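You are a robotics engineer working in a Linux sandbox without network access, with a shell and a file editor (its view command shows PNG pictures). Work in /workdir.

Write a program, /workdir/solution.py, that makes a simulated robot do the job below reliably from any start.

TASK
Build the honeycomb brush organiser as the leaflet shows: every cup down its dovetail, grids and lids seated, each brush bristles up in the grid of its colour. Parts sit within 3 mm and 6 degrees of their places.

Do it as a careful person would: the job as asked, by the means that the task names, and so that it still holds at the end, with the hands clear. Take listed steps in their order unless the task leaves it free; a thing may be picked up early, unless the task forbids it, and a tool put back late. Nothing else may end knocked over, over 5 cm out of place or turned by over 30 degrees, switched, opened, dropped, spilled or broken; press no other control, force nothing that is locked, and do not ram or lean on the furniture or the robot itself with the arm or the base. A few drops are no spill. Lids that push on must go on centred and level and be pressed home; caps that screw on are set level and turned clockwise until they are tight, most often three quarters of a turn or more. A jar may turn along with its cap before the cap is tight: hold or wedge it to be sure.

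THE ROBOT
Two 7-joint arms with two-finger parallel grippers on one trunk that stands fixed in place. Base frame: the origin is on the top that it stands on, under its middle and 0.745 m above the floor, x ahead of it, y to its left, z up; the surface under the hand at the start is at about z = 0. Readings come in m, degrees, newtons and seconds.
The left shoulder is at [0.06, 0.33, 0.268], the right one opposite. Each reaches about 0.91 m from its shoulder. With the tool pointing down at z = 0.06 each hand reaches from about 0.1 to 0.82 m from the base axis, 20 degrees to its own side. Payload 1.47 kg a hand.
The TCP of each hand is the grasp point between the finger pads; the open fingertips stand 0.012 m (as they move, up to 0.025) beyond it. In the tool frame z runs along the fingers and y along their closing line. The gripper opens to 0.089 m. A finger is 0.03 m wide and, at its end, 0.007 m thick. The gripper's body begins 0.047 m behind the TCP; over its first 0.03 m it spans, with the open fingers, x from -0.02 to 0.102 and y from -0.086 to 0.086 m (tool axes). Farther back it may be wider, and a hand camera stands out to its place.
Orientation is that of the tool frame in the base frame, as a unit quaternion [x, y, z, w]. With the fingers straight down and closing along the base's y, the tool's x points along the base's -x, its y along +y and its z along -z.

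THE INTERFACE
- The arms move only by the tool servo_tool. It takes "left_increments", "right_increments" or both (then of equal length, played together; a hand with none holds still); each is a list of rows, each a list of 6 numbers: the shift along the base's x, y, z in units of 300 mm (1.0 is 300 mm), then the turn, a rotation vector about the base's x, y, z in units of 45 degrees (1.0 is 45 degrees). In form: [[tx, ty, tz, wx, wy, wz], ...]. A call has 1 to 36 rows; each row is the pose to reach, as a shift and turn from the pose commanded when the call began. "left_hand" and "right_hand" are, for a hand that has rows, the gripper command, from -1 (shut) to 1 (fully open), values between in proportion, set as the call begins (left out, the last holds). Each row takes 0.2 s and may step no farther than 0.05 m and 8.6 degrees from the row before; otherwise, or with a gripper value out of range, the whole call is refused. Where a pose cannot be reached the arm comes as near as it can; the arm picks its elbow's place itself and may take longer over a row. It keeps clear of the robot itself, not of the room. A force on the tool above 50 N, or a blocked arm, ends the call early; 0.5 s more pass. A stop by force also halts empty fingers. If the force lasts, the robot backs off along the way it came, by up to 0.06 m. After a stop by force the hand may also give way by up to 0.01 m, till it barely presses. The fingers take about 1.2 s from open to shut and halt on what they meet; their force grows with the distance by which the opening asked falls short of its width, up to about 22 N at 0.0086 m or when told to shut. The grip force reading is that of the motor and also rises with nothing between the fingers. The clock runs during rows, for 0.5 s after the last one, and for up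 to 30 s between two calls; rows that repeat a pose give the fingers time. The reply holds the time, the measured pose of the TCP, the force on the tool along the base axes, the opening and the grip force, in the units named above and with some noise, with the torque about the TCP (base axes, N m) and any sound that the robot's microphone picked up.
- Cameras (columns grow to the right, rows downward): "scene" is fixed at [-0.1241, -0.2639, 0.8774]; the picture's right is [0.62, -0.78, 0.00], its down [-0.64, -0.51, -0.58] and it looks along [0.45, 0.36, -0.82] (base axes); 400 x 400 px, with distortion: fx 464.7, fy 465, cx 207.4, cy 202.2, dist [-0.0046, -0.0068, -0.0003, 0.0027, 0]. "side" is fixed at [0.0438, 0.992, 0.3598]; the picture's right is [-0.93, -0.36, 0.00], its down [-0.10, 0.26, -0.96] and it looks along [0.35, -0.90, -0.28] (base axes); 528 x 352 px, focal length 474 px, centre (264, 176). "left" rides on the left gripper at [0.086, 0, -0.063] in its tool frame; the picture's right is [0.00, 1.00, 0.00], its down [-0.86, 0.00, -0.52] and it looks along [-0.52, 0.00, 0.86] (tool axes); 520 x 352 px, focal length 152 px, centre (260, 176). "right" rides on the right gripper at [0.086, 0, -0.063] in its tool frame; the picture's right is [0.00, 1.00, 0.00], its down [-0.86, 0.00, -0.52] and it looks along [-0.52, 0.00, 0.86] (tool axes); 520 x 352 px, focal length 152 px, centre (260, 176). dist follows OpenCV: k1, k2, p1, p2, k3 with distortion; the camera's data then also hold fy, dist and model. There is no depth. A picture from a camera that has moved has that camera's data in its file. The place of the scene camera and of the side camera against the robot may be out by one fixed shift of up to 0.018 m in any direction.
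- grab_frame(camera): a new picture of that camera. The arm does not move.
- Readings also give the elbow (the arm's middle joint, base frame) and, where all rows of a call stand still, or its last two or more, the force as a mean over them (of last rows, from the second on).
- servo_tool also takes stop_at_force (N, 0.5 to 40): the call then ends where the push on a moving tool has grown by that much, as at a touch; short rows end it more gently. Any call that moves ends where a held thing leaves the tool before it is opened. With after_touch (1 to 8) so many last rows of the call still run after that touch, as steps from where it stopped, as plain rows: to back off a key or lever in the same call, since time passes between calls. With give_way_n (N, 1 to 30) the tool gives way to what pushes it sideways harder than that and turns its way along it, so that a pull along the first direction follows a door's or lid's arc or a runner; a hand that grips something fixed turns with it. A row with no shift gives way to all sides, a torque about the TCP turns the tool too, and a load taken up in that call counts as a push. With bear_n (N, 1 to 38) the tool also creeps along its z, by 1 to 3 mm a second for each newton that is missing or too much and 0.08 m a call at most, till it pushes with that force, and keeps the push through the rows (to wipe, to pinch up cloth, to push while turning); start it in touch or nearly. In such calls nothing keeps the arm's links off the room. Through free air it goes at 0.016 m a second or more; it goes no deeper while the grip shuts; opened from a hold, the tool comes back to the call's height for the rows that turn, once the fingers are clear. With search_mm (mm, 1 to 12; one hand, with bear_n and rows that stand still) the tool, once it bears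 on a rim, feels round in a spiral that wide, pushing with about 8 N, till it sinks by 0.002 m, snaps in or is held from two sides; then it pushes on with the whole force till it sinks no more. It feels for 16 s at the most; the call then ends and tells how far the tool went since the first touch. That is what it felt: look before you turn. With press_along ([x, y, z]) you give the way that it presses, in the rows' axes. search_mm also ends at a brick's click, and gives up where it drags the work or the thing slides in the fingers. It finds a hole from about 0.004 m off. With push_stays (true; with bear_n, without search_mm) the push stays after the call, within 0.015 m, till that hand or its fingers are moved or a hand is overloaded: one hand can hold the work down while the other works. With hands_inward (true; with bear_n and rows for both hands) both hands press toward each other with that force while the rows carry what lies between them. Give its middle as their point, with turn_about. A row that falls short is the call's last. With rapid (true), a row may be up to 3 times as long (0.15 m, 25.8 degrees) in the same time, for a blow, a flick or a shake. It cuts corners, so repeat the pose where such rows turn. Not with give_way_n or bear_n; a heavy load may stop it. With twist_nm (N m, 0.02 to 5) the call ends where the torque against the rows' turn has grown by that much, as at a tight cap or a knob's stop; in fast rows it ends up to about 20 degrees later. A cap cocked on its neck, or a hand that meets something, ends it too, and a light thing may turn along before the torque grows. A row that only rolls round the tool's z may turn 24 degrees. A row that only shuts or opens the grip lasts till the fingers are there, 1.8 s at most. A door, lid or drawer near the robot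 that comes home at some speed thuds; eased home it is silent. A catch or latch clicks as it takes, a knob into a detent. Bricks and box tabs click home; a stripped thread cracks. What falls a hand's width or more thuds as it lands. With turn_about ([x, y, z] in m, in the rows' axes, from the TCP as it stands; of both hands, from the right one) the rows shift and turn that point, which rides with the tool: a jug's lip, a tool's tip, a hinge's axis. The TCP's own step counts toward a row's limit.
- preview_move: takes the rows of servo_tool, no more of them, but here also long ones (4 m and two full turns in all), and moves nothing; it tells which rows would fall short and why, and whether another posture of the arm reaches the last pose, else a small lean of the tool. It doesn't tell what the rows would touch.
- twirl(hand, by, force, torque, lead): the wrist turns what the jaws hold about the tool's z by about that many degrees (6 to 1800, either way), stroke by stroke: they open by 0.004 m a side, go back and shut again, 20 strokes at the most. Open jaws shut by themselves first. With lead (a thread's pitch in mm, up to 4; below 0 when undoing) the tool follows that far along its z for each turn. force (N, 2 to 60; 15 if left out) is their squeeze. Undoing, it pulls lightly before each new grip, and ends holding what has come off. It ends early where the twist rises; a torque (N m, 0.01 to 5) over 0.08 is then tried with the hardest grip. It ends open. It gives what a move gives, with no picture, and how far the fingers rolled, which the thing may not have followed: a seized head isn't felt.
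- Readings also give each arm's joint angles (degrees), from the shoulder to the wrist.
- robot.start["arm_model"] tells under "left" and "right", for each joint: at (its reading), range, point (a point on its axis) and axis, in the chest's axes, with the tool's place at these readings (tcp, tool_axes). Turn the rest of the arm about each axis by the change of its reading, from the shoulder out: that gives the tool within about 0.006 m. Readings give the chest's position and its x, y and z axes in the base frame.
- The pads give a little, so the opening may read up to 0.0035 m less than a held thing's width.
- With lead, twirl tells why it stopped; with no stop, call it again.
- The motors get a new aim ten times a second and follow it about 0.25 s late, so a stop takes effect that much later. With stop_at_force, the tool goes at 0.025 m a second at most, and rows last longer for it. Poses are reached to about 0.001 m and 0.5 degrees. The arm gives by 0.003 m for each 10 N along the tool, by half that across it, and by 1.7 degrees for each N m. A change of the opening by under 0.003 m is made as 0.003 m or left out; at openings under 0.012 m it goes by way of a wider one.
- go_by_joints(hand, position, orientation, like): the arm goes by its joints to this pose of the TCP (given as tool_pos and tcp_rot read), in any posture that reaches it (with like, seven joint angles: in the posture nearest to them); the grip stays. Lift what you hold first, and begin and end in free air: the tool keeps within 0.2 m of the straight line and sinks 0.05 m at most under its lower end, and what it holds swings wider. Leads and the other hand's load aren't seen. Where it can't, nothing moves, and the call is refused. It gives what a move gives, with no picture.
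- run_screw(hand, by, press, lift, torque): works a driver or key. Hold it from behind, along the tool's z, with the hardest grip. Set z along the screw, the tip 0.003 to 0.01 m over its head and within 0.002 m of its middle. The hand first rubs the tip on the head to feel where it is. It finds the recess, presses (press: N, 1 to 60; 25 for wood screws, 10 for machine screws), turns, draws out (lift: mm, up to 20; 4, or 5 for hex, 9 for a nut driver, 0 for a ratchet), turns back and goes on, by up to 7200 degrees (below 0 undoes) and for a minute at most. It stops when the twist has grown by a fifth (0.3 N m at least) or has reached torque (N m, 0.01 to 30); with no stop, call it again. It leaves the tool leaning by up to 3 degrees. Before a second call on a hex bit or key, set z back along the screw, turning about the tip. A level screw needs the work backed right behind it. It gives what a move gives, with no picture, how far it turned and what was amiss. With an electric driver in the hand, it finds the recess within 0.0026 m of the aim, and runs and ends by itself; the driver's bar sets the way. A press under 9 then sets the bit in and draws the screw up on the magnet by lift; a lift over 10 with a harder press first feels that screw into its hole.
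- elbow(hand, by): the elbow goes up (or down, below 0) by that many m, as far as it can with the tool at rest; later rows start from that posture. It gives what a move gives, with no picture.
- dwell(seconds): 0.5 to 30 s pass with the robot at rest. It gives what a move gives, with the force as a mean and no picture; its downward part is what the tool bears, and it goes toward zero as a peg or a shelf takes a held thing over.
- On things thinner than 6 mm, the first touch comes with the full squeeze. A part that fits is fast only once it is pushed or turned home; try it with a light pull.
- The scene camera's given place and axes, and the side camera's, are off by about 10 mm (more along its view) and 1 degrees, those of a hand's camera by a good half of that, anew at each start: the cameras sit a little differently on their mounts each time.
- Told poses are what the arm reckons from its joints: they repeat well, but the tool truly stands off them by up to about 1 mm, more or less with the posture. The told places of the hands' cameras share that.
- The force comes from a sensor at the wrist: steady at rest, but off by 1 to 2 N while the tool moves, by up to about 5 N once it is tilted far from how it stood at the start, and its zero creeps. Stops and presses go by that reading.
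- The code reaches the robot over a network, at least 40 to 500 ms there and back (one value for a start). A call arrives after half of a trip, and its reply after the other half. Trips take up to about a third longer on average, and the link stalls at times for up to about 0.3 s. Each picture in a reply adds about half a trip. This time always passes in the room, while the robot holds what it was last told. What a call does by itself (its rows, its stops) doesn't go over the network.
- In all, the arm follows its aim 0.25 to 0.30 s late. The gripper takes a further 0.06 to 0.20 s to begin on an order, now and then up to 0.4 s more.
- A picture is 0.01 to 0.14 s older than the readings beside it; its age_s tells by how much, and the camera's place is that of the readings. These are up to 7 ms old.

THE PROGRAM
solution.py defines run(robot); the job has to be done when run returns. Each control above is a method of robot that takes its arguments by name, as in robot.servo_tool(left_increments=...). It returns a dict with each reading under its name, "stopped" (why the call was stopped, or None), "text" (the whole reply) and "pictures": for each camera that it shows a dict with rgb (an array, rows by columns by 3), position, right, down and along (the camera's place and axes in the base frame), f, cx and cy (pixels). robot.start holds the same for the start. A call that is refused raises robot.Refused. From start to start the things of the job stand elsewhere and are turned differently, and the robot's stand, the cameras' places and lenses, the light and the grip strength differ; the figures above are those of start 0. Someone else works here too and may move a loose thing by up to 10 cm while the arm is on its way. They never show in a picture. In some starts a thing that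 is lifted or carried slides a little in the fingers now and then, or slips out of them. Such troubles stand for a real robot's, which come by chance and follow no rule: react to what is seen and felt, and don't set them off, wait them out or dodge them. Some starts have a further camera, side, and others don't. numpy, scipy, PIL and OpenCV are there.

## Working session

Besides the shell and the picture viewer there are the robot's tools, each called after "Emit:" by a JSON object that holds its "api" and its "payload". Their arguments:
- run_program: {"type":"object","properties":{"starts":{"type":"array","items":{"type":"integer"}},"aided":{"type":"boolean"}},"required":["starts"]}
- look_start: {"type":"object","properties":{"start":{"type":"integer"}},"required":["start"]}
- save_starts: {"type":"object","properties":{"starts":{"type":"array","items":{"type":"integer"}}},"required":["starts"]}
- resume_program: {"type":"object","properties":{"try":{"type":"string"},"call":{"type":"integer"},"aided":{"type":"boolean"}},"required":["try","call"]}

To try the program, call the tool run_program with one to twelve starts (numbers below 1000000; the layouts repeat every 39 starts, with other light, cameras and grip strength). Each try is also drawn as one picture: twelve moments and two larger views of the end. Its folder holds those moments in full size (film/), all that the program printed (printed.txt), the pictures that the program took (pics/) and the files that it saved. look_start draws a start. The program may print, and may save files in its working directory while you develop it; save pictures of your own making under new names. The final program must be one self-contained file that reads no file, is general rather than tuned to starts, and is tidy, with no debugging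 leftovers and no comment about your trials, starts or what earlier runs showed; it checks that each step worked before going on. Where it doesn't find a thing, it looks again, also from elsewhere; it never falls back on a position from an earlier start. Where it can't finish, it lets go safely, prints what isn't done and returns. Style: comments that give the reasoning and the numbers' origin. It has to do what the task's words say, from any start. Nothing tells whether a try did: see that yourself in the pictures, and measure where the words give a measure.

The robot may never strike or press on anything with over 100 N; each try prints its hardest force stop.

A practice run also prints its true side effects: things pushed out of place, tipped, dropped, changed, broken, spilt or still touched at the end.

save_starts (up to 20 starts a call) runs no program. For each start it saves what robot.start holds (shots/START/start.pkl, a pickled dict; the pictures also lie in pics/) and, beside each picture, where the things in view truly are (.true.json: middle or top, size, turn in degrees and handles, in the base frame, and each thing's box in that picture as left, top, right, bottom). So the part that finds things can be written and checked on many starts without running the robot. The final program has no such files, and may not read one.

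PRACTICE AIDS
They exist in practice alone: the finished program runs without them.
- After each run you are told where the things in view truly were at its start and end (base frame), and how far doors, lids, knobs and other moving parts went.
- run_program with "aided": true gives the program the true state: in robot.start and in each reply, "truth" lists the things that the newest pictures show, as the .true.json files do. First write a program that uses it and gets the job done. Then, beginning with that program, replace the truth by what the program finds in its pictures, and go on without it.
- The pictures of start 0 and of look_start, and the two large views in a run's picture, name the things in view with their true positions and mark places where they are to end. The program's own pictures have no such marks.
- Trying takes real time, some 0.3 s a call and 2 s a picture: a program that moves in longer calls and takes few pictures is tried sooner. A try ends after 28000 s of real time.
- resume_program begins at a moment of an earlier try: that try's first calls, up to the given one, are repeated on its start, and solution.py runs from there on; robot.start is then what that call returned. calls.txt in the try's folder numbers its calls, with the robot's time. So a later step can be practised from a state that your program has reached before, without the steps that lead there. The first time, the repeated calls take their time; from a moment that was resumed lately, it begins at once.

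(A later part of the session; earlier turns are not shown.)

View /workdir/v/a.png

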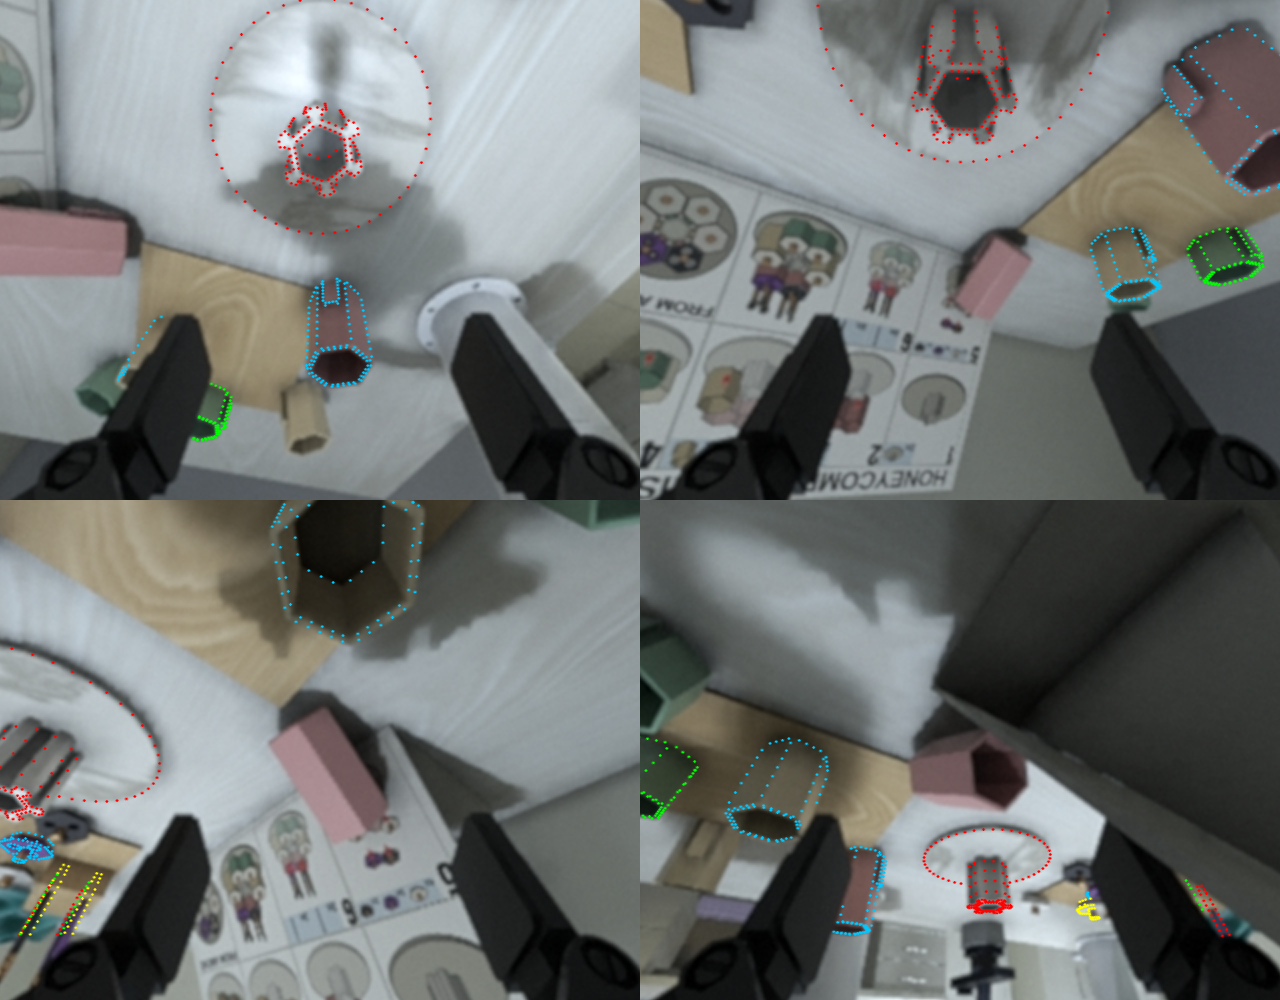

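```bash
cd /workdir && wc -l src/*.py && cat src/h_job.py
```

```text
   106 src/a_geometry.py
   312 src/b_shapes.py
   261 src/c_vision.py
   169 src/d_arm.py
   304 src/e_finding.py
   155 src/f_world.py
   354 src/g_planner.py
   650 src/h_job.py
  2311 total


# ----------------------------------------------------------------------------
# The organiser, as the leaflet shows it.
# ----------------------------------------------------------------------------
class Slot:
    """A place in the organiser, given from the part that carries it. period: the turn after which a part is alike."""

    def __init__(self, kind, base, offset, period):
        self.kind, self.base, self.offset, self.period = kind, base, offset, period
        self.thing = None

    @property
    def pose(self):
        return self.base.thing.pose @ self.offset

    @property
    def depth(self):
        """How far a part goes down from where it would land if it missed."""
        if self.kind in BRUSHES:
            return LID_TOP - self.offset[2, 3]
        return HUB_TOP - PLATE_TOP if self.kind in CUPS else PLUG

    def targets(self):
        """The part's equal poses, each with its cost. The last cup's neighbours leave the fingers no
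        room to take it all the way: it is let go with its rail wholly in the dovetail."""
        if self.kind in CUPS:
            return [(self.pose, 0)] + [(lifted(self.pose, lift), 1 + 100 * lift) for lift in (0.014, 0.017, 0.020)]
        return [(self.pose @ spin(z=turn), 0) for turn in range(0, 360, self.period)]

    def feelers(self, outward, ahead, misses):
        """The offsets at which to try for the opening, given the ways out from the hub and toward the camera."""
        if self.kind in BRUSHES:
            # A hole takes a tip from 3.3 mm off. After a first miss it is better to measure the tip again.
            return [heading(bearing(ahead) + side) * 0.0035 * (k > 0) for k, side in enumerate((0, 0, 180, 90, 270)[:5 if misses else 1])]
        # A cup is not tried farther out, where its rail would pass the slot by.
        sides = (0, 180, 90, 270) if self.kind in CUPS else (0, 0, 120, 240, 60, 180, 300)
        return [heading(bearing(outward) + side) * 0.0018 * (k > 0) for k, side in enumerate(sides)]

    def seat(self, thing):
        self.thing, thing.slot = thing, self

    def vacate(self):
        self.thing.slot, self.thing = None, None


def leaflet_steps(stand):
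    """The leaflet's steps, each a list of slots. Angles are about the hub: 0 is to the right, 90 the back."""
    root = Slot("stand", None, None, 60)
    root.seat(stand)
    cups = {angle: Slot(kind, root, spin(z=angle) @ shift(SEAT_RADIUS, 0, PLATE_TOP) @ spin(z=180), 360)
            for kind, angles in (("tall", (60, 120)), ("medium", (0, 180)), ("low", (240, 300))) for angle in angles}
    covers = [Slot(kind, cups[angle], shift(z=CUP_HEIGHT[cups[angle].kind] - PLUG) @ spin(z=180 - angle), 60 if kind == "lid" else 120)
              for kind, angle in (("lid", 240), ("lid", 300), ("lid", 0), ("lid", 180), ("black grid", 120), ("purple grid", 60))]
    floor = CUP_FLOOR + PLUG - CUP_HEIGHT["tall"]
    brushes = [Slot(grid.kind.replace("grid", "brush"), grid, pose(heading(hole) * HOLE_RING + UP * floor), 15)
               for grid in covers[4:] for hole in HOLE_ANGLES]
    return [[slot for slot in cups.values() if slot.kind == kind] for kind in CUPS] + [covers, brushes]


def resting_places(thing, spots):
    """Poses, with their costs, in which a part can be put down to be taken anew: upright if the hand
    can manage it, else as near to that as will do, and not turned as it was the last times."""
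    if thing.kind in CUPS:      # on its side, it lies on a flat other than the rail's
        ways = [(0, 0, 0)] + [(90, roll, 4) for roll in (60, 120, 180, 240, 300) if tilt_of(thing.pose) > 110]
    elif thing.kind in COVERS:  # from 50 degrees it still drops back onto its plug
        ways = [(0, 0, 0)] + [(tilt, roll, tilt / 15) for tilt in (25, 50) for roll in range(0, 360, 30) if tilt_of(thing.pose) > 60]
    else:
        ways = [(90, roll, 0) for roll in range(0, 360, 15)]
    places = []
    for (rank, spot), (tilt, roll, cost), yaw in itertools.product(enumerate(spots), ways, range(0, 360, 45)):
        place = pose(spot, rotation((0, 0, yaw)) @ rotation((0, tilt, 0)) @ rotation((0, 0, roll))) @ shift(*-thing.shape.middle)
        cost += 0.3 * rank + 2 * sum(gap_between(place, earlier)[1] < 25 for earlier in thing.rested)
        places.append((lifted(place, -apply(place, thing.shape.skin)[:, 2].min()), cost))
    return places


# ----------------------------------------------------------------------------
# The job.
# ----------------------------------------------------------------------------
TRIES = 9           # for one slot; putting a part down to take it anew counts as one
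ROUNDS = 3          # of building and inspecting
TOUCH = 5           # N: well above the 1 to 2 N by which the reading is off in motion


class Job:
    def __init__(self, robot):
        self.arms = [Arm(robot, "left"), Arm(robot, "right")]
        self.world = World()
        self.planner = Planner(self.world, self.arms)
        self.busy = self.arms[1]    # the one arm that is not at rest
        self.steps, self.doubtful = [], []
        self.scans = 0
        self.lost_at = None         # where a part was last known that has gone from there

    # Getting about.
    def use(self, arm):
        if arm is not self.busy:
            self.travel(self.planner.rests[self.busy])
            self.busy = arm

    def move(self, arm, goal, near):
        """Swing the arm to goal, in a posture near the given one."""
        self.use(arm)
        joints = arm.solve(goal, near)
        stops = arm.allows(joints) and self.planner.route(arm, goal, joints)
        log("travel", arm.name, show(goal), np.round(joints).astype(int).tolist() if stops else None, stops and len(stops)) #DEV
        if not stops:
            raise Unreachable("the %s arm has no clear way to its goal" % arm.name)
        for stop in stops[:-1]:
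            arm.swing(arm.forward(stop)[0], stop)
        arm.swing(goal, joints)

    def travel(self, station, goal=None):
        """Go to a station, or to a goal above it; one that proves out of reach is not planned for again."""
        try:
            self.move(station.arm, station.tool if goal is None else goal, station.joints)
        except Unreachable:
            self.planner.refused.append(station)
            raise

    def rise(self, arm, stand_off=0.0):
        """Draw the hand back along its fingers, then lift it above the things."""
        backed = arm.aim @ shift(z=-stand_off)
        goal = self.planner.above(backed, arm.gap, self.planner.space(arm.held), load_of(arm.held, arm.grasp))
        if stand_off:
            arm.glide(backed, 0.06)
        if gap_between(goal, backed)[0] > 0.002:
            arm.glide(goal, 0.1)

    def peek(self, arm, point, height, back, sides, pitch):
        """A picture from a viewpoint, as a list: empty if the arm cannot get there."""
        station = self.planner.viewpoint(arm, point, height, back, sides, pitch)
        with contextlib.suppress(Unreachable):
            if station:
                self.travel(station)
                return [arm.look()]
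        return []

    def look_round(self, arm, point, count=3, back=0.08, pitch=5):
        """Pictures of a point from several sides. The lens is wide: the hand need not come nearer than 0.26 m to its foot."""
        way = (point - arm.shoulder) * (1, 1, 0)
        point = point + unit(way) * max(0, 0.26 - np.linalg.norm(way))
        outward = bearing(way) + 25 * (self.scans % 3)
        sides = np.linspace(-120, 120, count) * (1 if (arm.joints[6] > 0) == (arm.name == "right") else -1)
        return [view for side in sides
                for view in self.peek(arm, point, 0.25, back, outward + side + np.array([0, 25, -25]), pitch)]

    def look_over(self, arm, point):
        """The same from above and then aslant, which shows heights and how the brushes lean."""
        return self.look_round(arm, point, 3) + self.look_round(arm, point, 4, 0.17, -15)

    def nearer_arm(self, point):
        return self.busy if self.busy.held else self.arms[int(point[1] < -0.05)]

    # Finding things.
    def scan(self, arm):
        """Pictures from 0.3 m up, in a zigzag over the arm's half of the table. Each new scan takes other places."""
        ys = np.arange(0.1, 0.7, 0.08) if arm.name == "left" else np.arange(-0.36, 0.1, 0.08)
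        views = []
        for k, y in enumerate(ys + 0.02 * (self.scans // 2)):
            point = np.array([0.25 if (k + self.scans) % 2 else 0.41, y, 0])
            views += self.peek(arm, point, 0.3, 0, bearing(arm.shoulder - point) + np.array([35, -35, 80, -80]), 15)
        return views

    def calibrate(self, arm, middle, views):
        """Take the hub from four sides and slants, and fit the camera's place on the hand to that."""
        outward = bearing(middle - arm.shoulder)
        for side, pitch, back, height in ((120, 10, 0.02, 0.29), (40, -25, 0.07, 0.23), (-40, 0, 0.05, 0.275), (-120, -25, 0.09, 0.23)):
            side *= 1 if arm.name == "left" else -1
            # Where the robot itself is in the way, the view is turned a little or taken from farther out.
            for aside, turn in itertools.product(((0, 0, 0), (0.05, 0, 0), (0.05, -0.05, 0), (0.1, -0.05, 0)), (0, 30, -30)):
                taken = self.peek(arm, middle + aside, height, back, [outward + side + turn], pitch)
                views += taken
                if taken:
                    break
        fits = [(view, find_stand([view], middle, 0.025)) for view in views
                if view.arm is arm and np.linalg.norm((view.camera[:3, 3] - middle)[:2]) < 0.2]
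        sightings = [(view, fit.pose) for view, fit in fits if fit]
        if len(sightings) < 2:
            raise Setback("the %s camera does not see the stand well enough" % arm.name)
        if self.world.stand:
            fit = calibrate(arm, sightings, self.world.stand.pose, 0.7)
        else:
            start = upright(np.median([place[:3, 3] for _, place in sightings], axis=0) * (1, 1, 0), yaw_of(sightings[-1][1]))
            fit = calibrate(arm, sightings, start, 10)
        log("calibrated", arm.name, len(sightings), "%.2f" % fit.support, show(fit.pose), diff(np.eye(4), arm.camera_error)) #DEV
        if fit.support < 0.45:
            arm.camera_error = np.eye(4)
            raise Setback("the %s camera's views of the stand do not agree" % arm.name)
        return fit.pose

    def survey(self):
        """Find the stand, calibrate both cameras on it, and find the leaflet and the parts."""
        left, right = self.arms
        self.world.things.clear()
        self.world.stand = None
        views = self.scan(left)
        fits = [find_stand([view], view.camera[:3, 3], 0.16) for view in views if view.camera[1, 3] < 0.45]
        fit = max(filter(None, fits), key=lambda fit: fit.support * np.sqrt(fit.seen), default=None)
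        if not fit:
            raise Setback("the stand is not in sight")
        place = self.calibrate(left, fit.pose[:3, 3] * (1, 1, 0), views)
        # The stand is alike from six sides. Its back, for the tall cups, is the side away from the robot.
        self.world.stand = self.world.add("stand", like_turn(place, spin(z=-90)))
        views += self.scan(right)
        self.calibrate(right, place[:3, 3], views)
        leaflet = find_leaflet(views)
        if not leaflet:
            raise Setback("the leaflet is not in sight")
        self.world.add("leaflet", leaflet.pose)
        self.world.note_bare_table(views)
        self.steps = leaflet_steps(self.world.stand)
        self.world.seek(views, CUPS + COVERS)
        self.report() #DEV
        brushes = self.world.of_kind(*BRUSHES)
        if brushes and any(map(self.world.missing, BRUSHES)):     # in their rack they hide each other
            self.search_near(np.mean([brush.middle for brush in brushes], axis=0), ())
        if any(map(self.world.missing, KIT)):
            self.search_table(CUPS + COVERS)

    def report(self): #DEV
        log("world", "; ".join(t.kind + show(t.pose) + (str(t.votes.round().astype(int).tolist()) if t.kind in CUPS else "") for t in self.world.things), "missing", [k for k in KIT if self.world.missing(k)]) #DEV

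    def search_table(self, may_lie):
        self.scans += 1
        views = [view for arm in (self.busy, self.planner.other(self.busy)) for view in self.scan(arm)]
        self.world.review(views)
        self.world.seek(views, may_lie)
        self.report() #DEV

    def search_near(self, point, may_lie=KIT):
        """Look for missing parts round a point: someone may have moved one by 0.1 m, or it fell there."""
        views = self.look_round(self.nearer_arm(point), point, 4)
        self.world.review(views)
        self.world.seek(views, may_lie, np.maximum(point[:2] - 0.15, TABLE[0]), np.minimum(point[:2] + 0.15, TABLE[1]))
        self.report() #DEV

    def lose(self, thing, why):
        self.world.things.remove(thing)
        self.lost_at = thing.middle
        raise Setback("the %s %s" % (thing.kind, why))

    def sight(self, arm, thing):
        """Settle a loose part's pose in a new picture."""
        view, others, before = arm.look(), self.world.bodies(thing), thing.pose
        slack = (2, 2, 1, 1.5, 1.5, 0.01) if thing.kind in BRUSHES else (3, 3, 2, 3, 3, 4)
        fit = refine(fitting_shape(thing.kind), thing.pose, [view], others, slack)
        log("sight", thing.kind, "%.2f %d" % (fit.support, fit.seen), "like %.2f" % likeness(thing.kind, fit.pose, [view], others), diff(before, fit.pose)) #DEV
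        if fit.support < 0.35:
            self.lose(thing, "is not where it was")
        thing.pose = fit.pose
        if thing.kind in CUPS:
            thing.weigh([view], others)
            log("rail", thing.votes.round().astype(int).tolist()) #DEV
        if gap_between(before, thing.pose)[1] > 20:
            raise Setback("the %s is turned otherwise than it seemed" % thing.kind)

    def study(self, cup):
        """Make sure of a cup's rail and mouth: look along one that lies, and from all round if doubt remains."""
        arm, others = self.nearer_arm(cup.middle), self.world.bodies(cup)
        for end in (0, 180) if lies(cup.pose) else ():
            sides = bearing(cup.pose[:3, 2]) % 180 + end + np.array([0, 20, -20, 40, -40])
            cup.weigh(self.peek(arm, cup.middle, 0.2, 0.19, sides, -15), others)
            log("ends", show(cup.pose), cup.votes.round().astype(int).tolist()) #DEV
        if cup.in_doubt:
            cup.weigh(self.look_round(arm, cup.middle), others)
            log("more rail", cup.votes.round().astype(int).tolist()) #DEV

    def follow_stand(self, arm, view):
        if not self.world.track_stand([view]):
            self.rise(arm)
            self.world.track_stand(self.look_round(arm, self.world.stand.pose[:3, 3]), search_round=True)
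< truncated lines 284-368 >
...er([thing], places, self.busy, False))

    def put_down(self, arm, slot=None):
        thing, way = arm.held, self.way_to_rest(arm.held, slot)
        if not way:
            raise Setback("there is no spot to put the %s down" % thing.kind)
        _, grasp, _, _, station = way
        place = station.tool @ inverse(grasp.tool)
        log("put down", thing.kind, show(place)) #DEV
        self.travel(station, self.planner.above(station.tool, arm.gap, self.planner.space(thing), load_of(thing, grasp)))
        self.sight_held(arm, arm.look())
        arm.glide(lifted(place @ grasp.tool, 0.025), 0.1)
        arm.probe(lifted(place @ grasp.tool, -0.001), 3)
        self.let_go(arm)
        thing.rested.append(place)
        self.sight(arm, thing)

    def aim_at(self, arm, slot):
        """Measure the held part and its place in one picture, so that the camera's errors cancel."""
        view = arm.look()
        sure = self.sight_held(arm, view)
        self.follow_stand(arm, view)
        base = slot.base.thing
        if base is not self.world.stand:
            fit = refine(base.shape, base.pose, [view], self.world.bodies(base), (0.7, 0.7, 0.01, 0.01, 0.01, 1), NARROW)
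            log("base %.2f %d" % (fit.support, fit.seen), diff(base.pose, fit.pose)) #DEV
            if fit.support > 0.4:
                base.pose = fit.pose
        return sure

    def insert(self, slot, k, station, misses):
        arm = station.arm
        thing, space = arm.held, self.planner.space(arm.held)
        lift = slot.targets()[k][0][2, 3] - slot.pose[2, 3]

        def over(height, out=0.0):
            """The tool's pose with the part at height above its seat, and that far out from the hub."""
            outward = unit((slot.pose - self.world.stand.pose)[:3, 3] * (1, 1, 0))
            return pose(UP * (height - lift) + outward * out) @ slot.targets()[k][0] @ arm.grasp.tool

        def check_plan():
            distance, angle = gap_between(over(lift), station.tool)
            if distance > 0.008 or angle > 8:
                raise Setback("the %s or its place has shifted" % thing.kind)

        self.travel(station, self.planner.above(station.tool, arm.gap, space, load_of(thing, arm.grasp)))
        if not self.aim_at(arm, slot):
            self.show_tip(arm)
        check_plan()
        # Wait just above what borders on the way down; a cover, higher, so as not to hide its cup.
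        wait = space.top(slot.pose[:3, 3], 0.009 if slot.kind in BRUSHES else 0.036) + 0.007 - slot.pose[2, 3]
        wait = max(wait, 0.042 * (slot.kind in COVERS))
        # A neighbour may lean 3 mm into the way. So cups and covers come down farther out, and move in at the last.
        out = 0.006 * (slot.kind not in BRUSHES)
        if not arm.can_follow([over(wait, out), over(lift)]):
            self.planner.refused.append(station)
            raise Unreachable("the %s hand cannot get down to the stand" % arm.name)
        for _ in range(3):
            arm.glide(over(wait, out), 0.08)
            self.aim_at(arm, slot)
            check_plan()
            distance, angle = gap_between(arm.tool, over(wait, out))
            if distance < 0.002 and angle < 1.5:
                break
        entry = slot.depth + 0.006
        if arm.probe(over(entry, out), TOUCH) > 0.004:
            raise Setback("something is in the way of the %s" % thing.kind)
        for aside in slot.feelers(unit((over(0, 1) - over(0))[:3, 3]), arm.aim[:3, 0], misses):
            arm.settle(pose(aside) @ over(entry))
            log("entry", np.round(aside * 1000, 1), diff(over(entry), arm.tool), arm.force) #DEV
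            if (self.lower_brush if slot.kind in BRUSHES else self.push_home)(arm, slot, over(lift)):
                break
            arm.glide(lifted(arm.aim, over(entry)[2, 3] - arm.aim[2, 3]))
        else:
            raise Setback("the %s does not find its way in" % thing.kind)
        self.let_go(arm)
        view = arm.look()
        self.follow_stand(arm, view)
        # Taking a part out again is the greater risk, so one picture alone does not condemn it.
        if not (self.is_seated(thing, slot, [view]) or self.is_seated(thing, slot, self.look_over(arm, thing.middle))):
            thing.votes[:], self.lost_at = 0, thing.middle
            raise Setback("the %s is not seated" % thing.kind)
        slot.seat(thing)

    def push_home(self, arm, slot, seat):
        """Lower a cup or cover until it bears, with the tool about at seat. False if it does not enter."""
        def short():
            return arm.tool[2, 3] - seat[2, 3]

        def height():
            return (arm.tool @ inverse(arm.grasp.tool))[2, 3] - slot.pose[2, 3]

        def lower(force, **options):
            arm.probe(lifted(arm.aim, seat[2, 3] - beyond - arm.aim[2, 3]), force, **options)
            log("lower", force, diff(seat, arm.tool), arm.force) #DEV

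        # One camera judges heights to 3 mm. So aim that far past the seat, unless the part is to be let go above it.
        beyond = 0.003 * (height() - short() < 0.005)
        lower(TOUCH)
        if height() > slot.depth - 0.003:
            lower(2 * TOUCH)        # enough for a chamfer to push a cup along its play
        if height() > slot.depth - 0.003:
            return False
        # What has entered and rubs is pushed harder, the hand yielding sideways so that it does not bind.
        if short() > 0.0015 or slot.kind in COVERS:
            lower(12, give_way_n=2)
        if short() > 0.003:
            lower(25, give_way_n=2)
        if short() > 0.0045 or np.linalg.norm((arm.tool - seat)[:2, 3]) > 0.004:
            raise Setback("the %s does not go down into its place" % slot.kind)
        return True

    def lower_brush(self, arm, slot, seat):
        """Lower a brush onto the cup's floor. False if it lands on the grid instead."""
        def lower(height, *touch, **options):
            arm.probe(lifted(arm.aim, seat[2, 3] + height - arm.aim[2, 3]), *touch, **options)
            log("lower", touch, diff(seat, arm.tool), arm.force) #DEV
            return arm.tool[2, 3] - seat[2, 3] - height < 0.004

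        # A stop takes 0.25 s. At 8 mm a second the push stays so light that the brush does not pivot in the fingers.
        if not lower(slot.depth - 0.009, 3, 0.008):
            return False
        if not (lower(0.003, TOUCH) or lower(0.003, 2 * TOUCH, give_way_n=1.5)):
            raise Setback("the %s does not go down into its place" % slot.kind)
        lower(-0.002, 2.5, 0.005)       # a brush that drops the last millimetre may come to lean
        return True

    def is_seated(self, thing, slot, views):
        """Measure a part against its place. Once in, its fit holds it within 1.5 mm, and the pictures add up to 2.5 mm."""
        others, brush = self.world.bodies(thing), thing.kind in BRUSHES
        # It lies anywhere between where it was let go and its seat.
        fall = thing.pose[2, 3] - slot.pose[2, 3]
        free = max((refine(thing.shape, lifted(thing.pose, -drop), views, others, (2, 2, 3, 3, 3, 0.01 if brush else 3))
                    for drop in np.linspace(fall, 0, int(abs(fall) / 0.004) + 1)), key=lambda fit: fit.support)
        home = refine(thing.shape, slot.pose, views, others, (1, 1, 0.01, 0.01 + brush, 0.01 + brush, 1.5), WIDE)
        middle = shift(*thing.shape.middle * UP)
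        distance, angle = gap_between(like_turn(free.pose, slot.pose, slot.period) @ middle, slot.pose @ middle)
        near = distance < 0.004 and (tilt_of(free.pose) if brush else angle) < 5
        log("seated?", thing.kind, "%.2f %d" % (free.support, free.seen), diff(slot.pose @ middle, like_turn(free.pose, slot.pose, slot.period) @ middle), "home %.2f" % home.support, diff(slot.pose @ middle, home.pose @ middle)) #DEV
        # A fit that strays counts only if it is clearly the better. Thin brushes, which hide each other, bear least.
        seated = max(home.support, free.support) > (0.28 if brush else 0.42) and (near or home.support > free.support - 0.06)
        if seated and thing.kind in CUPS:   # it has to be mouth up, and a rail that shows on an outer side is not in the dovetail
            rail = sum(rail_votes(thing.kind, home.pose, view, others) for view in views)
            mouth = sum(mouth_vote(thing.kind, home.pose, view, others) for view in views)
            log("rail after", rail.round().astype(int).tolist(), "mouth %.0f" % mouth) #DEV
            seated = rail[2:5].max() < SURE and mouth > -SURE / 2
        if seated and near:
            level = pose((*free.pose[:2, 3], slot.pose[2, 3]), slot.pose[:3, :3])
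            home = refine(thing.shape, level, views, others, (1.5, 1.5, 0.01, 0.01, 0.01, 2), NARROW)
        if seated or free.support > FOUND:
            thing.pose = (home if seated else free).pose
        return seated

    # The order of work.
    def in_the_way(self, slot):
        """Loose parts that lie in a slot or over it."""
        reach = 0.012 if slot.kind in BRUSHES else 0.036
        return [thing for thing in self.world.loose() if thing is not self.busy.held
                and np.hypot(*(thing.skin - slot.pose[:3, 3]).T[:2]).min() < reach]

    def fetch(self, slot):
        """Take a part for the slot; failing that, one that has to be put elsewhere first."""
        if self.lost_at is not None:
            point, self.lost_at = self.lost_at, None
            self.search_near(point)
        if not self.world.loose(slot.kind):
            self.search_table([slot.kind])
        parts, blockers = self.world.loose(slot.kind), self.in_the_way(slot)
        if not parts:
            raise Setback("no %s is in sight" % slot.kind)
        for cup in parts if slot.kind in CUPS else ():
            self.study(cup)
        way = self.planner.transfer([part for part in parts if set(blockers) <= {part}], slot.targets(), self.busy)
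        neighbours = [thing for thing in self.world.loose(*CUPS, *COVERS) if thing not in parts
                      and min(np.linalg.norm(thing.middle - part.middle) for part in parts) < 0.1]
        for thing in blockers + parts + neighbours:
            way = way or self.way_to_rest(thing, slot)
        if not way:
            self.search_near(parts[0].middle)
            raise Setback("no grasp fits a %s" % slot.kind)
        thing, grasp, station, _, end = way
        log("PICK", thing.kind, show(thing.pose), station.arm.name, "grasp", show(grasp.tool @ spin(x=180)), "cost %.1f %.1f %.1f" % (grasp.cost, station.cost, end.cost), "F" * int(station.joints[5] < 0), "to", show(end.tool @ inverse(grasp.tool))) #DEV
        self.pick(thing, grasp, station)

    def deliver(self, slot, misses):
        """Fit the held part. Where that is not on, or has failed again and again, put it down to take it anew."""
        arm = self.busy
        way = (arm.held.kind == slot.kind and misses < 4 and not self.in_the_way(slot)
               and self.planner.transfer([arm.held], slot.targets(), arm))
        if way:
            self.insert(slot, way[3], way[4], misses)
        else:
            self.put_down(arm, slot)

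    def recover(self):
        """After a setback: learn whether the hand still holds its part, and lift it clear."""
        arm = self.busy
        if arm.held:
            arm.set_gap(0)
            if arm.gap < 0.004:
                self.world.things.remove(arm.held)
                self.lost_at, arm.held = arm.tool[:3, 3], None
                print("The part has slipped out of the fingers.")
        self.rise(arm)

    def attempt(self, step):
        try:
            step()
            return True
        except Setback as setback:
            print("Setback: %s." % setback)
            self.count = getattr(self, "count", 0) + 1 #DEV
            if self.count > 14: raise SystemError("dev abort") #DEV
        try:
            self.recover()
        except Setback as setback:
            print("Setback: %s." % setback)
        return False

    def fill(self, slot):
        misses = 0
        for _ in range(TRIES):
            if slot.thing or not slot.base.thing:
                return
            if not self.busy.held:
                misses = 0
                self.attempt(lambda: self.fetch(slot))
            if self.busy.held:
                misses += not self.attempt(lambda: self.deliver(slot, misses))

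    def slots(self):
        return [slot for step in self.steps for slot in step]

    def inspect(self):
        """Look the organiser over from all round, and take up again what is out of its place."""
        middle = self.world.stand.pose[:3, 3]
        views = self.look_over(self.arms[0], middle)
        if not (self.world.track_stand(views) or self.world.track_stand(views, search_round=True)):
            raise Setback("the stand is not where it was")
        self.doubtful = []
        for slot in reversed(self.slots()):
            thing = slot.thing
            if (thing and judge(thing.shape, thing.pose, views, self.world.bodies(thing)).seen > 25
                    and not self.is_seated(thing, slot, views)):
                if any(other.thing and other.base is slot for other in self.slots()):
                    self.doubtful.append(slot)      # it carries others, which sit well
                else:
                    slot.vacate()
                    thing.votes[:], self.lost_at = 0, middle

    def empty_hand(self):
        """Put down what is held; failing a good spot, right where the hand is, by touch."""
        arm = self.busy
        for _ in range(2):
            if arm.held:
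                self.attempt(lambda: self.put_down(arm))
        if arm.held:
            arm.probe(lifted(arm.aim, -lowest(arm.aim, arm.gap, load_of(arm.held, arm.grasp))), 3)
            self.let_go(arm)

    def work(self):
        for self.scans in range(3):
            if self.attempt(self.survey):
                break
        for _ in range(ROUNDS if self.steps else 0):
            for step in self.steps:
                for slot in self.planner.order([slot for slot in step if slot.base.thing and not slot.thing]):
                    self.fill(slot)
            self.attempt(self.empty_hand)
            self.attempt(self.inspect)
            if all(slot.thing for slot in self.slots()):
                break

    def finish(self):
        self.attempt(self.empty_hand)
        self.attempt(lambda: self.travel(self.planner.rests[self.busy]))
        undone = [slot.kind for slot in self.slots() if not slot.thing or slot in self.doubtful]
        if not self.steps:
            print("Not done: nothing is built, as the stand or the leaflet was not found.")
        elif undone:
            print("Not done: these parts are not in their places: %s." % ", ".join(undone))
        else:
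            print("Done: all 18 parts are in their places.")


def run(robot):
    job = Job(robot)
    global JOB; JOB = job #DEV
    try:
        job.work()
    finally:
        job.count = -9 #DEV
        job.finish()
```

```bash
cd /workdir && cat src/f_world.py
```

```text
# ----------------------------------------------------------------------------
# What is where.
# ----------------------------------------------------------------------------
DEBUG = False #DEV
def log(*a): print("%.0f" % getattr(globals().get("DEV"), "t", 0), *a) #DEV
def diff(a, b): return "d(%.1f %.1f %.1f|%.1f %.1f %.1f)" % (*((b[:3, 3] - a[:3, 3]) * 1000), *rotvec_of(b[:3, :3] @ a[:3, :3].T)) #DEV
def truly(thing): return DEV.truly(thing) if hasattr(globals().get("DEV"), "f") else "" #DEV
def show(a): return "(%.3f %.3f %.3f y%.0f t%.0f)" % (*a[:3, 3], yaw_of(a), tilt_of(a)) #DEV
KIT = {"black brush": 3, "purple brush": 3, "tall": 2, "low": 2, "medium": 2, "purple grid": 1, "black grid": 1, "lid": 4}
SURE = 10       # votes: a rail or a mouth in full view earns about that much from one picture
TABLE = (0.08, -0.46), (0.6, 0.82)      # the part of the table that the hands can work on


class Thing:
    def __init__(self, kind, place, shape=None):
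        self.kind, self.pose, self.shape = kind, place, shape or SHAPES[kind]
        self.votes = np.zeros((2, 6))   # of a cup: for either end as its mouth, and each side as its rail's
        self.rested = []                # the poses in which it has been put down
        self.slot = None                # once it is built in

    @property
    def middle(self):
        return apply(self.pose, self.shape.middle)

    def fills(self, points):
        """Which points lie in the room that it takes up."""
        x, y, z = apply(inverse(self.pose), points).T
        if self.kind == "leaflet":
            return (x > -0.005) & (np.abs(y) < 0.22)
        radius = 0.012 if self.kind in BRUSHES else 0.032
        return (np.hypot(x, y) < radius) & (z > -0.003) & (z < 2 * self.shape.middle[2] + 0.002)

    @property
    def skin(self):
        return apply(self.pose, self.shape.skin)

    @property
    def in_doubt(self):
        return self.kind in CUPS and self.votes.flat[1:].max() > -SURE

    def weigh(self, views, others):
        """Add what the views say about a cup's mouth and rail, and give it the likeliest of its twelve poses."""
        ends = either_end(self.kind, self.pose)
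        for view in views:
            self.votes += [rail_votes(self.kind, end, view, others) + mouth_vote(self.kind, end, view, others) for end in ends]
        end, side = divmod(self.votes.argmax(), 6)
        self.pose = ends[end] @ spin(z=60 * side)
        # No pose is ever ruled out by more than a few good pictures can make up for.
        votes = np.maximum(self.votes - self.votes.max(), -3 * SURE)
        self.votes = np.array([np.roll(votes[end], -side), np.roll(votes[1 - end], side)])


class World:
    def __init__(self):
        self.things = []
        self.stand = self.rack = None
        self.bare = np.zeros((0, 3))    # points of the table that neither a board nor the cloth covers

    def add(self, kind, place, shape=None):
        self.things.append(Thing(kind, place, shape))
        return self.things[-1]

    def of_kind(self, *kinds):
        return [thing for thing in self.things if thing.kind in kinds]

    def loose(self, *kinds):
        return [thing for thing in self.of_kind(*(kinds or KIT)) if not thing.slot]

    def built(self):
        return [thing for thing in self.things if thing.slot]

    def bodies(self, *but):
        return [(thing.shape, thing.pose) for thing in self.things if thing not in but]

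    def missing(self, kind):
        return KIT[kind] - len(self.of_kind(kind))

    def is_taken(self, points):
        return np.any([thing.fills(points) for thing in self.things if thing.kind != "rack"], axis=0)

    def seek(self, views, may_lie, low=TABLE[0], high=TABLE[1]):
        """Look in the views for all parts that are missing: first standing, then, for the kinds in may_lie, fallen."""
        known, fits = list(self.things), {kind: [] for kind in KIT}
        # A weak fit is taken only once no fallen part explains the pictures better.
        for (fallen, enough), kind in itertools.product(((False, 0.55), (True, 0.42)), KIT):
            guess = brush_guesses if kind in BRUSHES else guesses
            if self.missing(kind) and (kind in may_lie or not fallen):
                fits[kind] += [best_fit(kind, place, views, self.bodies())
                               for place in guess(kind, fallen, views, low, high, self.is_taken, 3 + 2 * self.missing(kind))]
            if DEBUG: print(kind,fallen,' | '.join('%.2f %.2f %d'%(f.support,f.likeness,f.seen) for f in fits[kind])) #DEV
            for fit in sorted(fits[kind], key=lambda fit: -fit.support * np.sqrt(fit.likeness)):
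                middle = apply(fit.pose, SHAPES[kind].middle)
                if (self.missing(kind) and fit.support > enough - 0.08 * (kind in BRUSHES) and fit.likeness > 0.45
                        and fit.seen > 25 and not self.is_taken(middle[None])[0]):
                    self.add(kind, fit.pose)
            self.place_rack()
        # Now that it is known what hides what, fit them once more.
        for thing in self.of_kind(*KIT):
            if thing not in known:
                near, others = nearest(views, thing.middle, 6), self.bodies(thing)
                thing.pose = refine(fitting_shape(thing.kind), thing.pose, near, others, spans=NARROW).pose
                if thing.kind in CUPS:
                    thing.weigh(near, others)

    def review(self, views):
        """Forget the loose parts that the views should show but do not."""
        for thing in self.loose():
            near = nearest(views, thing.middle, 4, 0.33)
            fit = refine(fitting_shape(thing.kind), thing.pose, near, self.bodies(thing), spans=NARROW)
            if fit.seen > 40 and fit.support < 0.35:
                self.things.remove(thing)

    def track_stand(self, views, search_round=False):
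        """Follow the stand and all that is built on it. Tells whether the views bear it out."""
        built, before = self.built(), self.stand.pose
        shape, others = Compound([(thing.shape, inverse(before) @ thing.pose) for thing in built]), self.bodies(*built)
        if search_round:
            fit = find_moved(shape, before, views, others)
        else:
            fit = refine(shape, before, views, others, (2, 2, 0.01, 0.01, 0.01, 2), WIDE)
        log("stand", fit and "%.2f %d" % (fit.support, fit.seen), fit and diff(before, fit.pose)) #DEV
        if fit and fit.seen < 40:       # too little of it shows to tell
            return True
        if not fit or fit.support < 0.35:
            return False
        place = like_turn(fit.pose, before) if len(built) == 1 else fit.pose
        for thing in built:
            thing.pose = place @ inverse(before) @ thing.pose
        return True

    def note_bare_table(self, views):
        places = lattice((*TABLE[0], 0), (*TABLE[1], 0), 0.01)
        self.bare = places[colour_share(views, places[:, None], "white") > 0.7]

    def free_spots(self, *but):
        """Spots of bare table, 40 mm all round and in easy reach, those with the most room for the hand first."""
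        counts = spatial.cKDTree(self.bare).query_ball_point(self.bare, 0.04, return_length=True)
        x, y, _ = self.bare.T
        spots = self.bare[(counts >= 0.9 * np.pi * 4 ** 2) & (np.abs(x - 0.33) < 0.15) & (np.hypot(x - 0.06, np.abs(y) - 0.33) > 0.25)]
        cloud = np.vstack([thing.skin for thing in self.things if thing not in but])
        room = spatial.cKDTree(cloud[:, :2]).query(spots[:, :2])[0]
        scores = (room > 0.055) * (np.minimum(room, 0.09) + 0.15 - 0.15 * np.linalg.norm(spots - self.stand.pose[:3, 3], axis=1))
        return spots[peaks(scores, spots, 0.06, 6)]

    def place_rack(self):
        """The rack is a block that stands 20 mm out round the brushes' feet."""
        feet = [thing.pose[:2, 3] for thing in self.of_kind(*BRUSHES) if thing.slot is None and tilt_of(thing.pose) < 10]
        if len(feet) >= 5:
            middle, size, yaw = cv2.minAreaRect(np.float32(feet))
            x, y = np.array(size) / 2 + 0.021
            self.rack = self.rack or self.add("rack", None, SHAPES["lid"])
            self.rack.pose = upright((*middle, 0), yaw)
            self.rack.shape = prism_shape(rectangle(-x, x, -y, y), 0, RACK_TOP, 0.005)
```

```bash
cd /workdir && sed -n 278,375p src/h_job.py
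```

```text
        thing, grasp, sure = arm.held, arm.grasp, True
        if arm.gap < grasp.width - 0.005:
            raise Setback("the fingers have closed further")
        before = view.tool @ inverse(grasp.taken) #DEV
        if thing.kind in BRUSHES:
            thing.pose, tip = fit_held_brush(thing.shape, view, grasp.tool)
            sure = tip is not None and abs(tip) < 0.002
        else:
            # Each fit starts anew from how the part was taken, so that the pictures' errors do not add up.
            fit, slid = fit_held(thing.shape, view, grasp.taken, 5 if thing.kind in COVERS else 0.7)
            thing.pose = fit.pose
            if slid:
                grasp.taken = inverse(fit.pose) @ view.tool
                log("slid") #DEV
        log("held", thing.kind, diff(inverse(view.tool) @ before, inverse(view.tool) @ thing.pose), truly(thing)) #DEV
        grasp.tool = inverse(thing.pose) @ view.tool
        return sure

    def show_tip(self, arm):
        """Hold a brush at other places until its tip stands out against what lies behind it."""
        start, joints = arm.aim, arm.joints
        aside = np.cross(UP, start[:3, 0])
        for rise, across in ((0.04, 0), (0.02, 0.05), (0.02, -0.05), (0.08, 0), (0.06, 0.1), (0.06, -0.1)):
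            with contextlib.suppress(Unreachable):
                self.move(arm, pose(UP * rise + unit(aside) * across) @ start, joints)
                if self.sight_held(arm, arm.look()):
                    break
        self.move(arm, start, joints)

    # Taking and leaving parts.
    def pick(self, thing, grasp, station):
        arm = station.arm

        def backed():
            return thing.pose @ grasp.tool @ shift(z=-grasp.stand_off)

        self.travel(station, self.planner.above(lifted(backed(), 0.04), grasp.opening, self.planner.space()))
        arm.set_gap(grasp.opening)
        self.sight(arm, thing)
        if not arm.can_follow([backed(), thing.pose @ grasp.tool]):
            self.planner.refused.append(station)
            raise Unreachable("the %s hand cannot get down to the %s" % (arm.name, thing.kind))
        arm.glide(backed(), 0.1)
        self.sight(arm, thing)
        if gap_between(arm.tool, backed())[0] > 0.0015:
            arm.glide(backed())
        left = arm.probe(thing.pose @ grasp.tool, TOUCH)
        log("down", diff(thing.pose @ grasp.tool, arm.tool), arm.force) #DEV
        if left > 0.003:
            self.rise(arm, grasp.stand_off)
            self.lose(thing, "or something beside it stopped the fingers")
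        arm.set_gap(0)
        log("grip %.4f" % arm.gap, arm.force) #DEV
        if not -0.0045 < arm.gap - grasp.width < 0.003:     # the pads give by up to 3.5 mm
            arm.set_gap(grasp.opening)
            self.rise(arm, grasp.stand_off)
            self.lose(thing, "is not between the fingers")
        # The jaws centre the part, whatever the pictures said.
        held = inverse(arm.tool) @ thing.pose
        held[1, 3] = inverse(grasp.tool)[1, 3]
        held[:3, :3] = grasp.tool[:3, :3].T
        arm.held, arm.grasp = thing, copy.copy(grasp)
        arm.grasp.tool = arm.grasp.taken = inverse(held)
        self.rise(arm)

    def let_go(self, arm):
        thing, grasp = arm.held, arm.grasp
        thing.pose = arm.tool @ inverse(grasp.tool)
        arm.held = None
        arm.set_gap(grasp.width + RELEASE)
        self.rise(arm, grasp.stand_off)
        return thing

    def way_to_rest(self, thing, slot):
        """The way to a free spot of the table; if it can be had, to one from which the part can be taken on."""
        places = resting_places(thing, self.world.free_spots(thing))
        # Only a cup has to meet its slot in one certain turn.
        bound = slot and thing.kind == slot.kind and thing.kind in CUPS and tilt_of(thing.pose) < 110
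        holds = self.planner.holds(thing, slot.targets() if bound else None)
        return (holds and self.planner.transfer([thing], places, self.busy, False, holds)
                or self.planner.transfer([thing], places, self.busy, False))

    def put_down(self, arm, slot=None):
        thing, way = arm.held, self.way_to_rest(arm.held, slot)
        if not way:
            raise Setback("there is no spot to put the %s down" % thing.kind)
        _, grasp, _, _, station = way
        place = station.tool @ inverse(grasp.tool)
        log("put down", thing.kind, show(place)) #DEV
        self.travel(station, self.planner.above(station.tool, arm.gap, self.planner.space(thing), load_of(thing, grasp)))
        self.sight_held(arm, arm.look())
        arm.glide(lifted(place @ grasp.tool, 0.025), 0.1)
        arm.probe(lifted(place @ grasp.tool, -0.001), 3)
        self.let_go(arm)
        thing.rested.append(place)
        self.sight(arm, thing)

    def aim_at(self, arm, slot):
```

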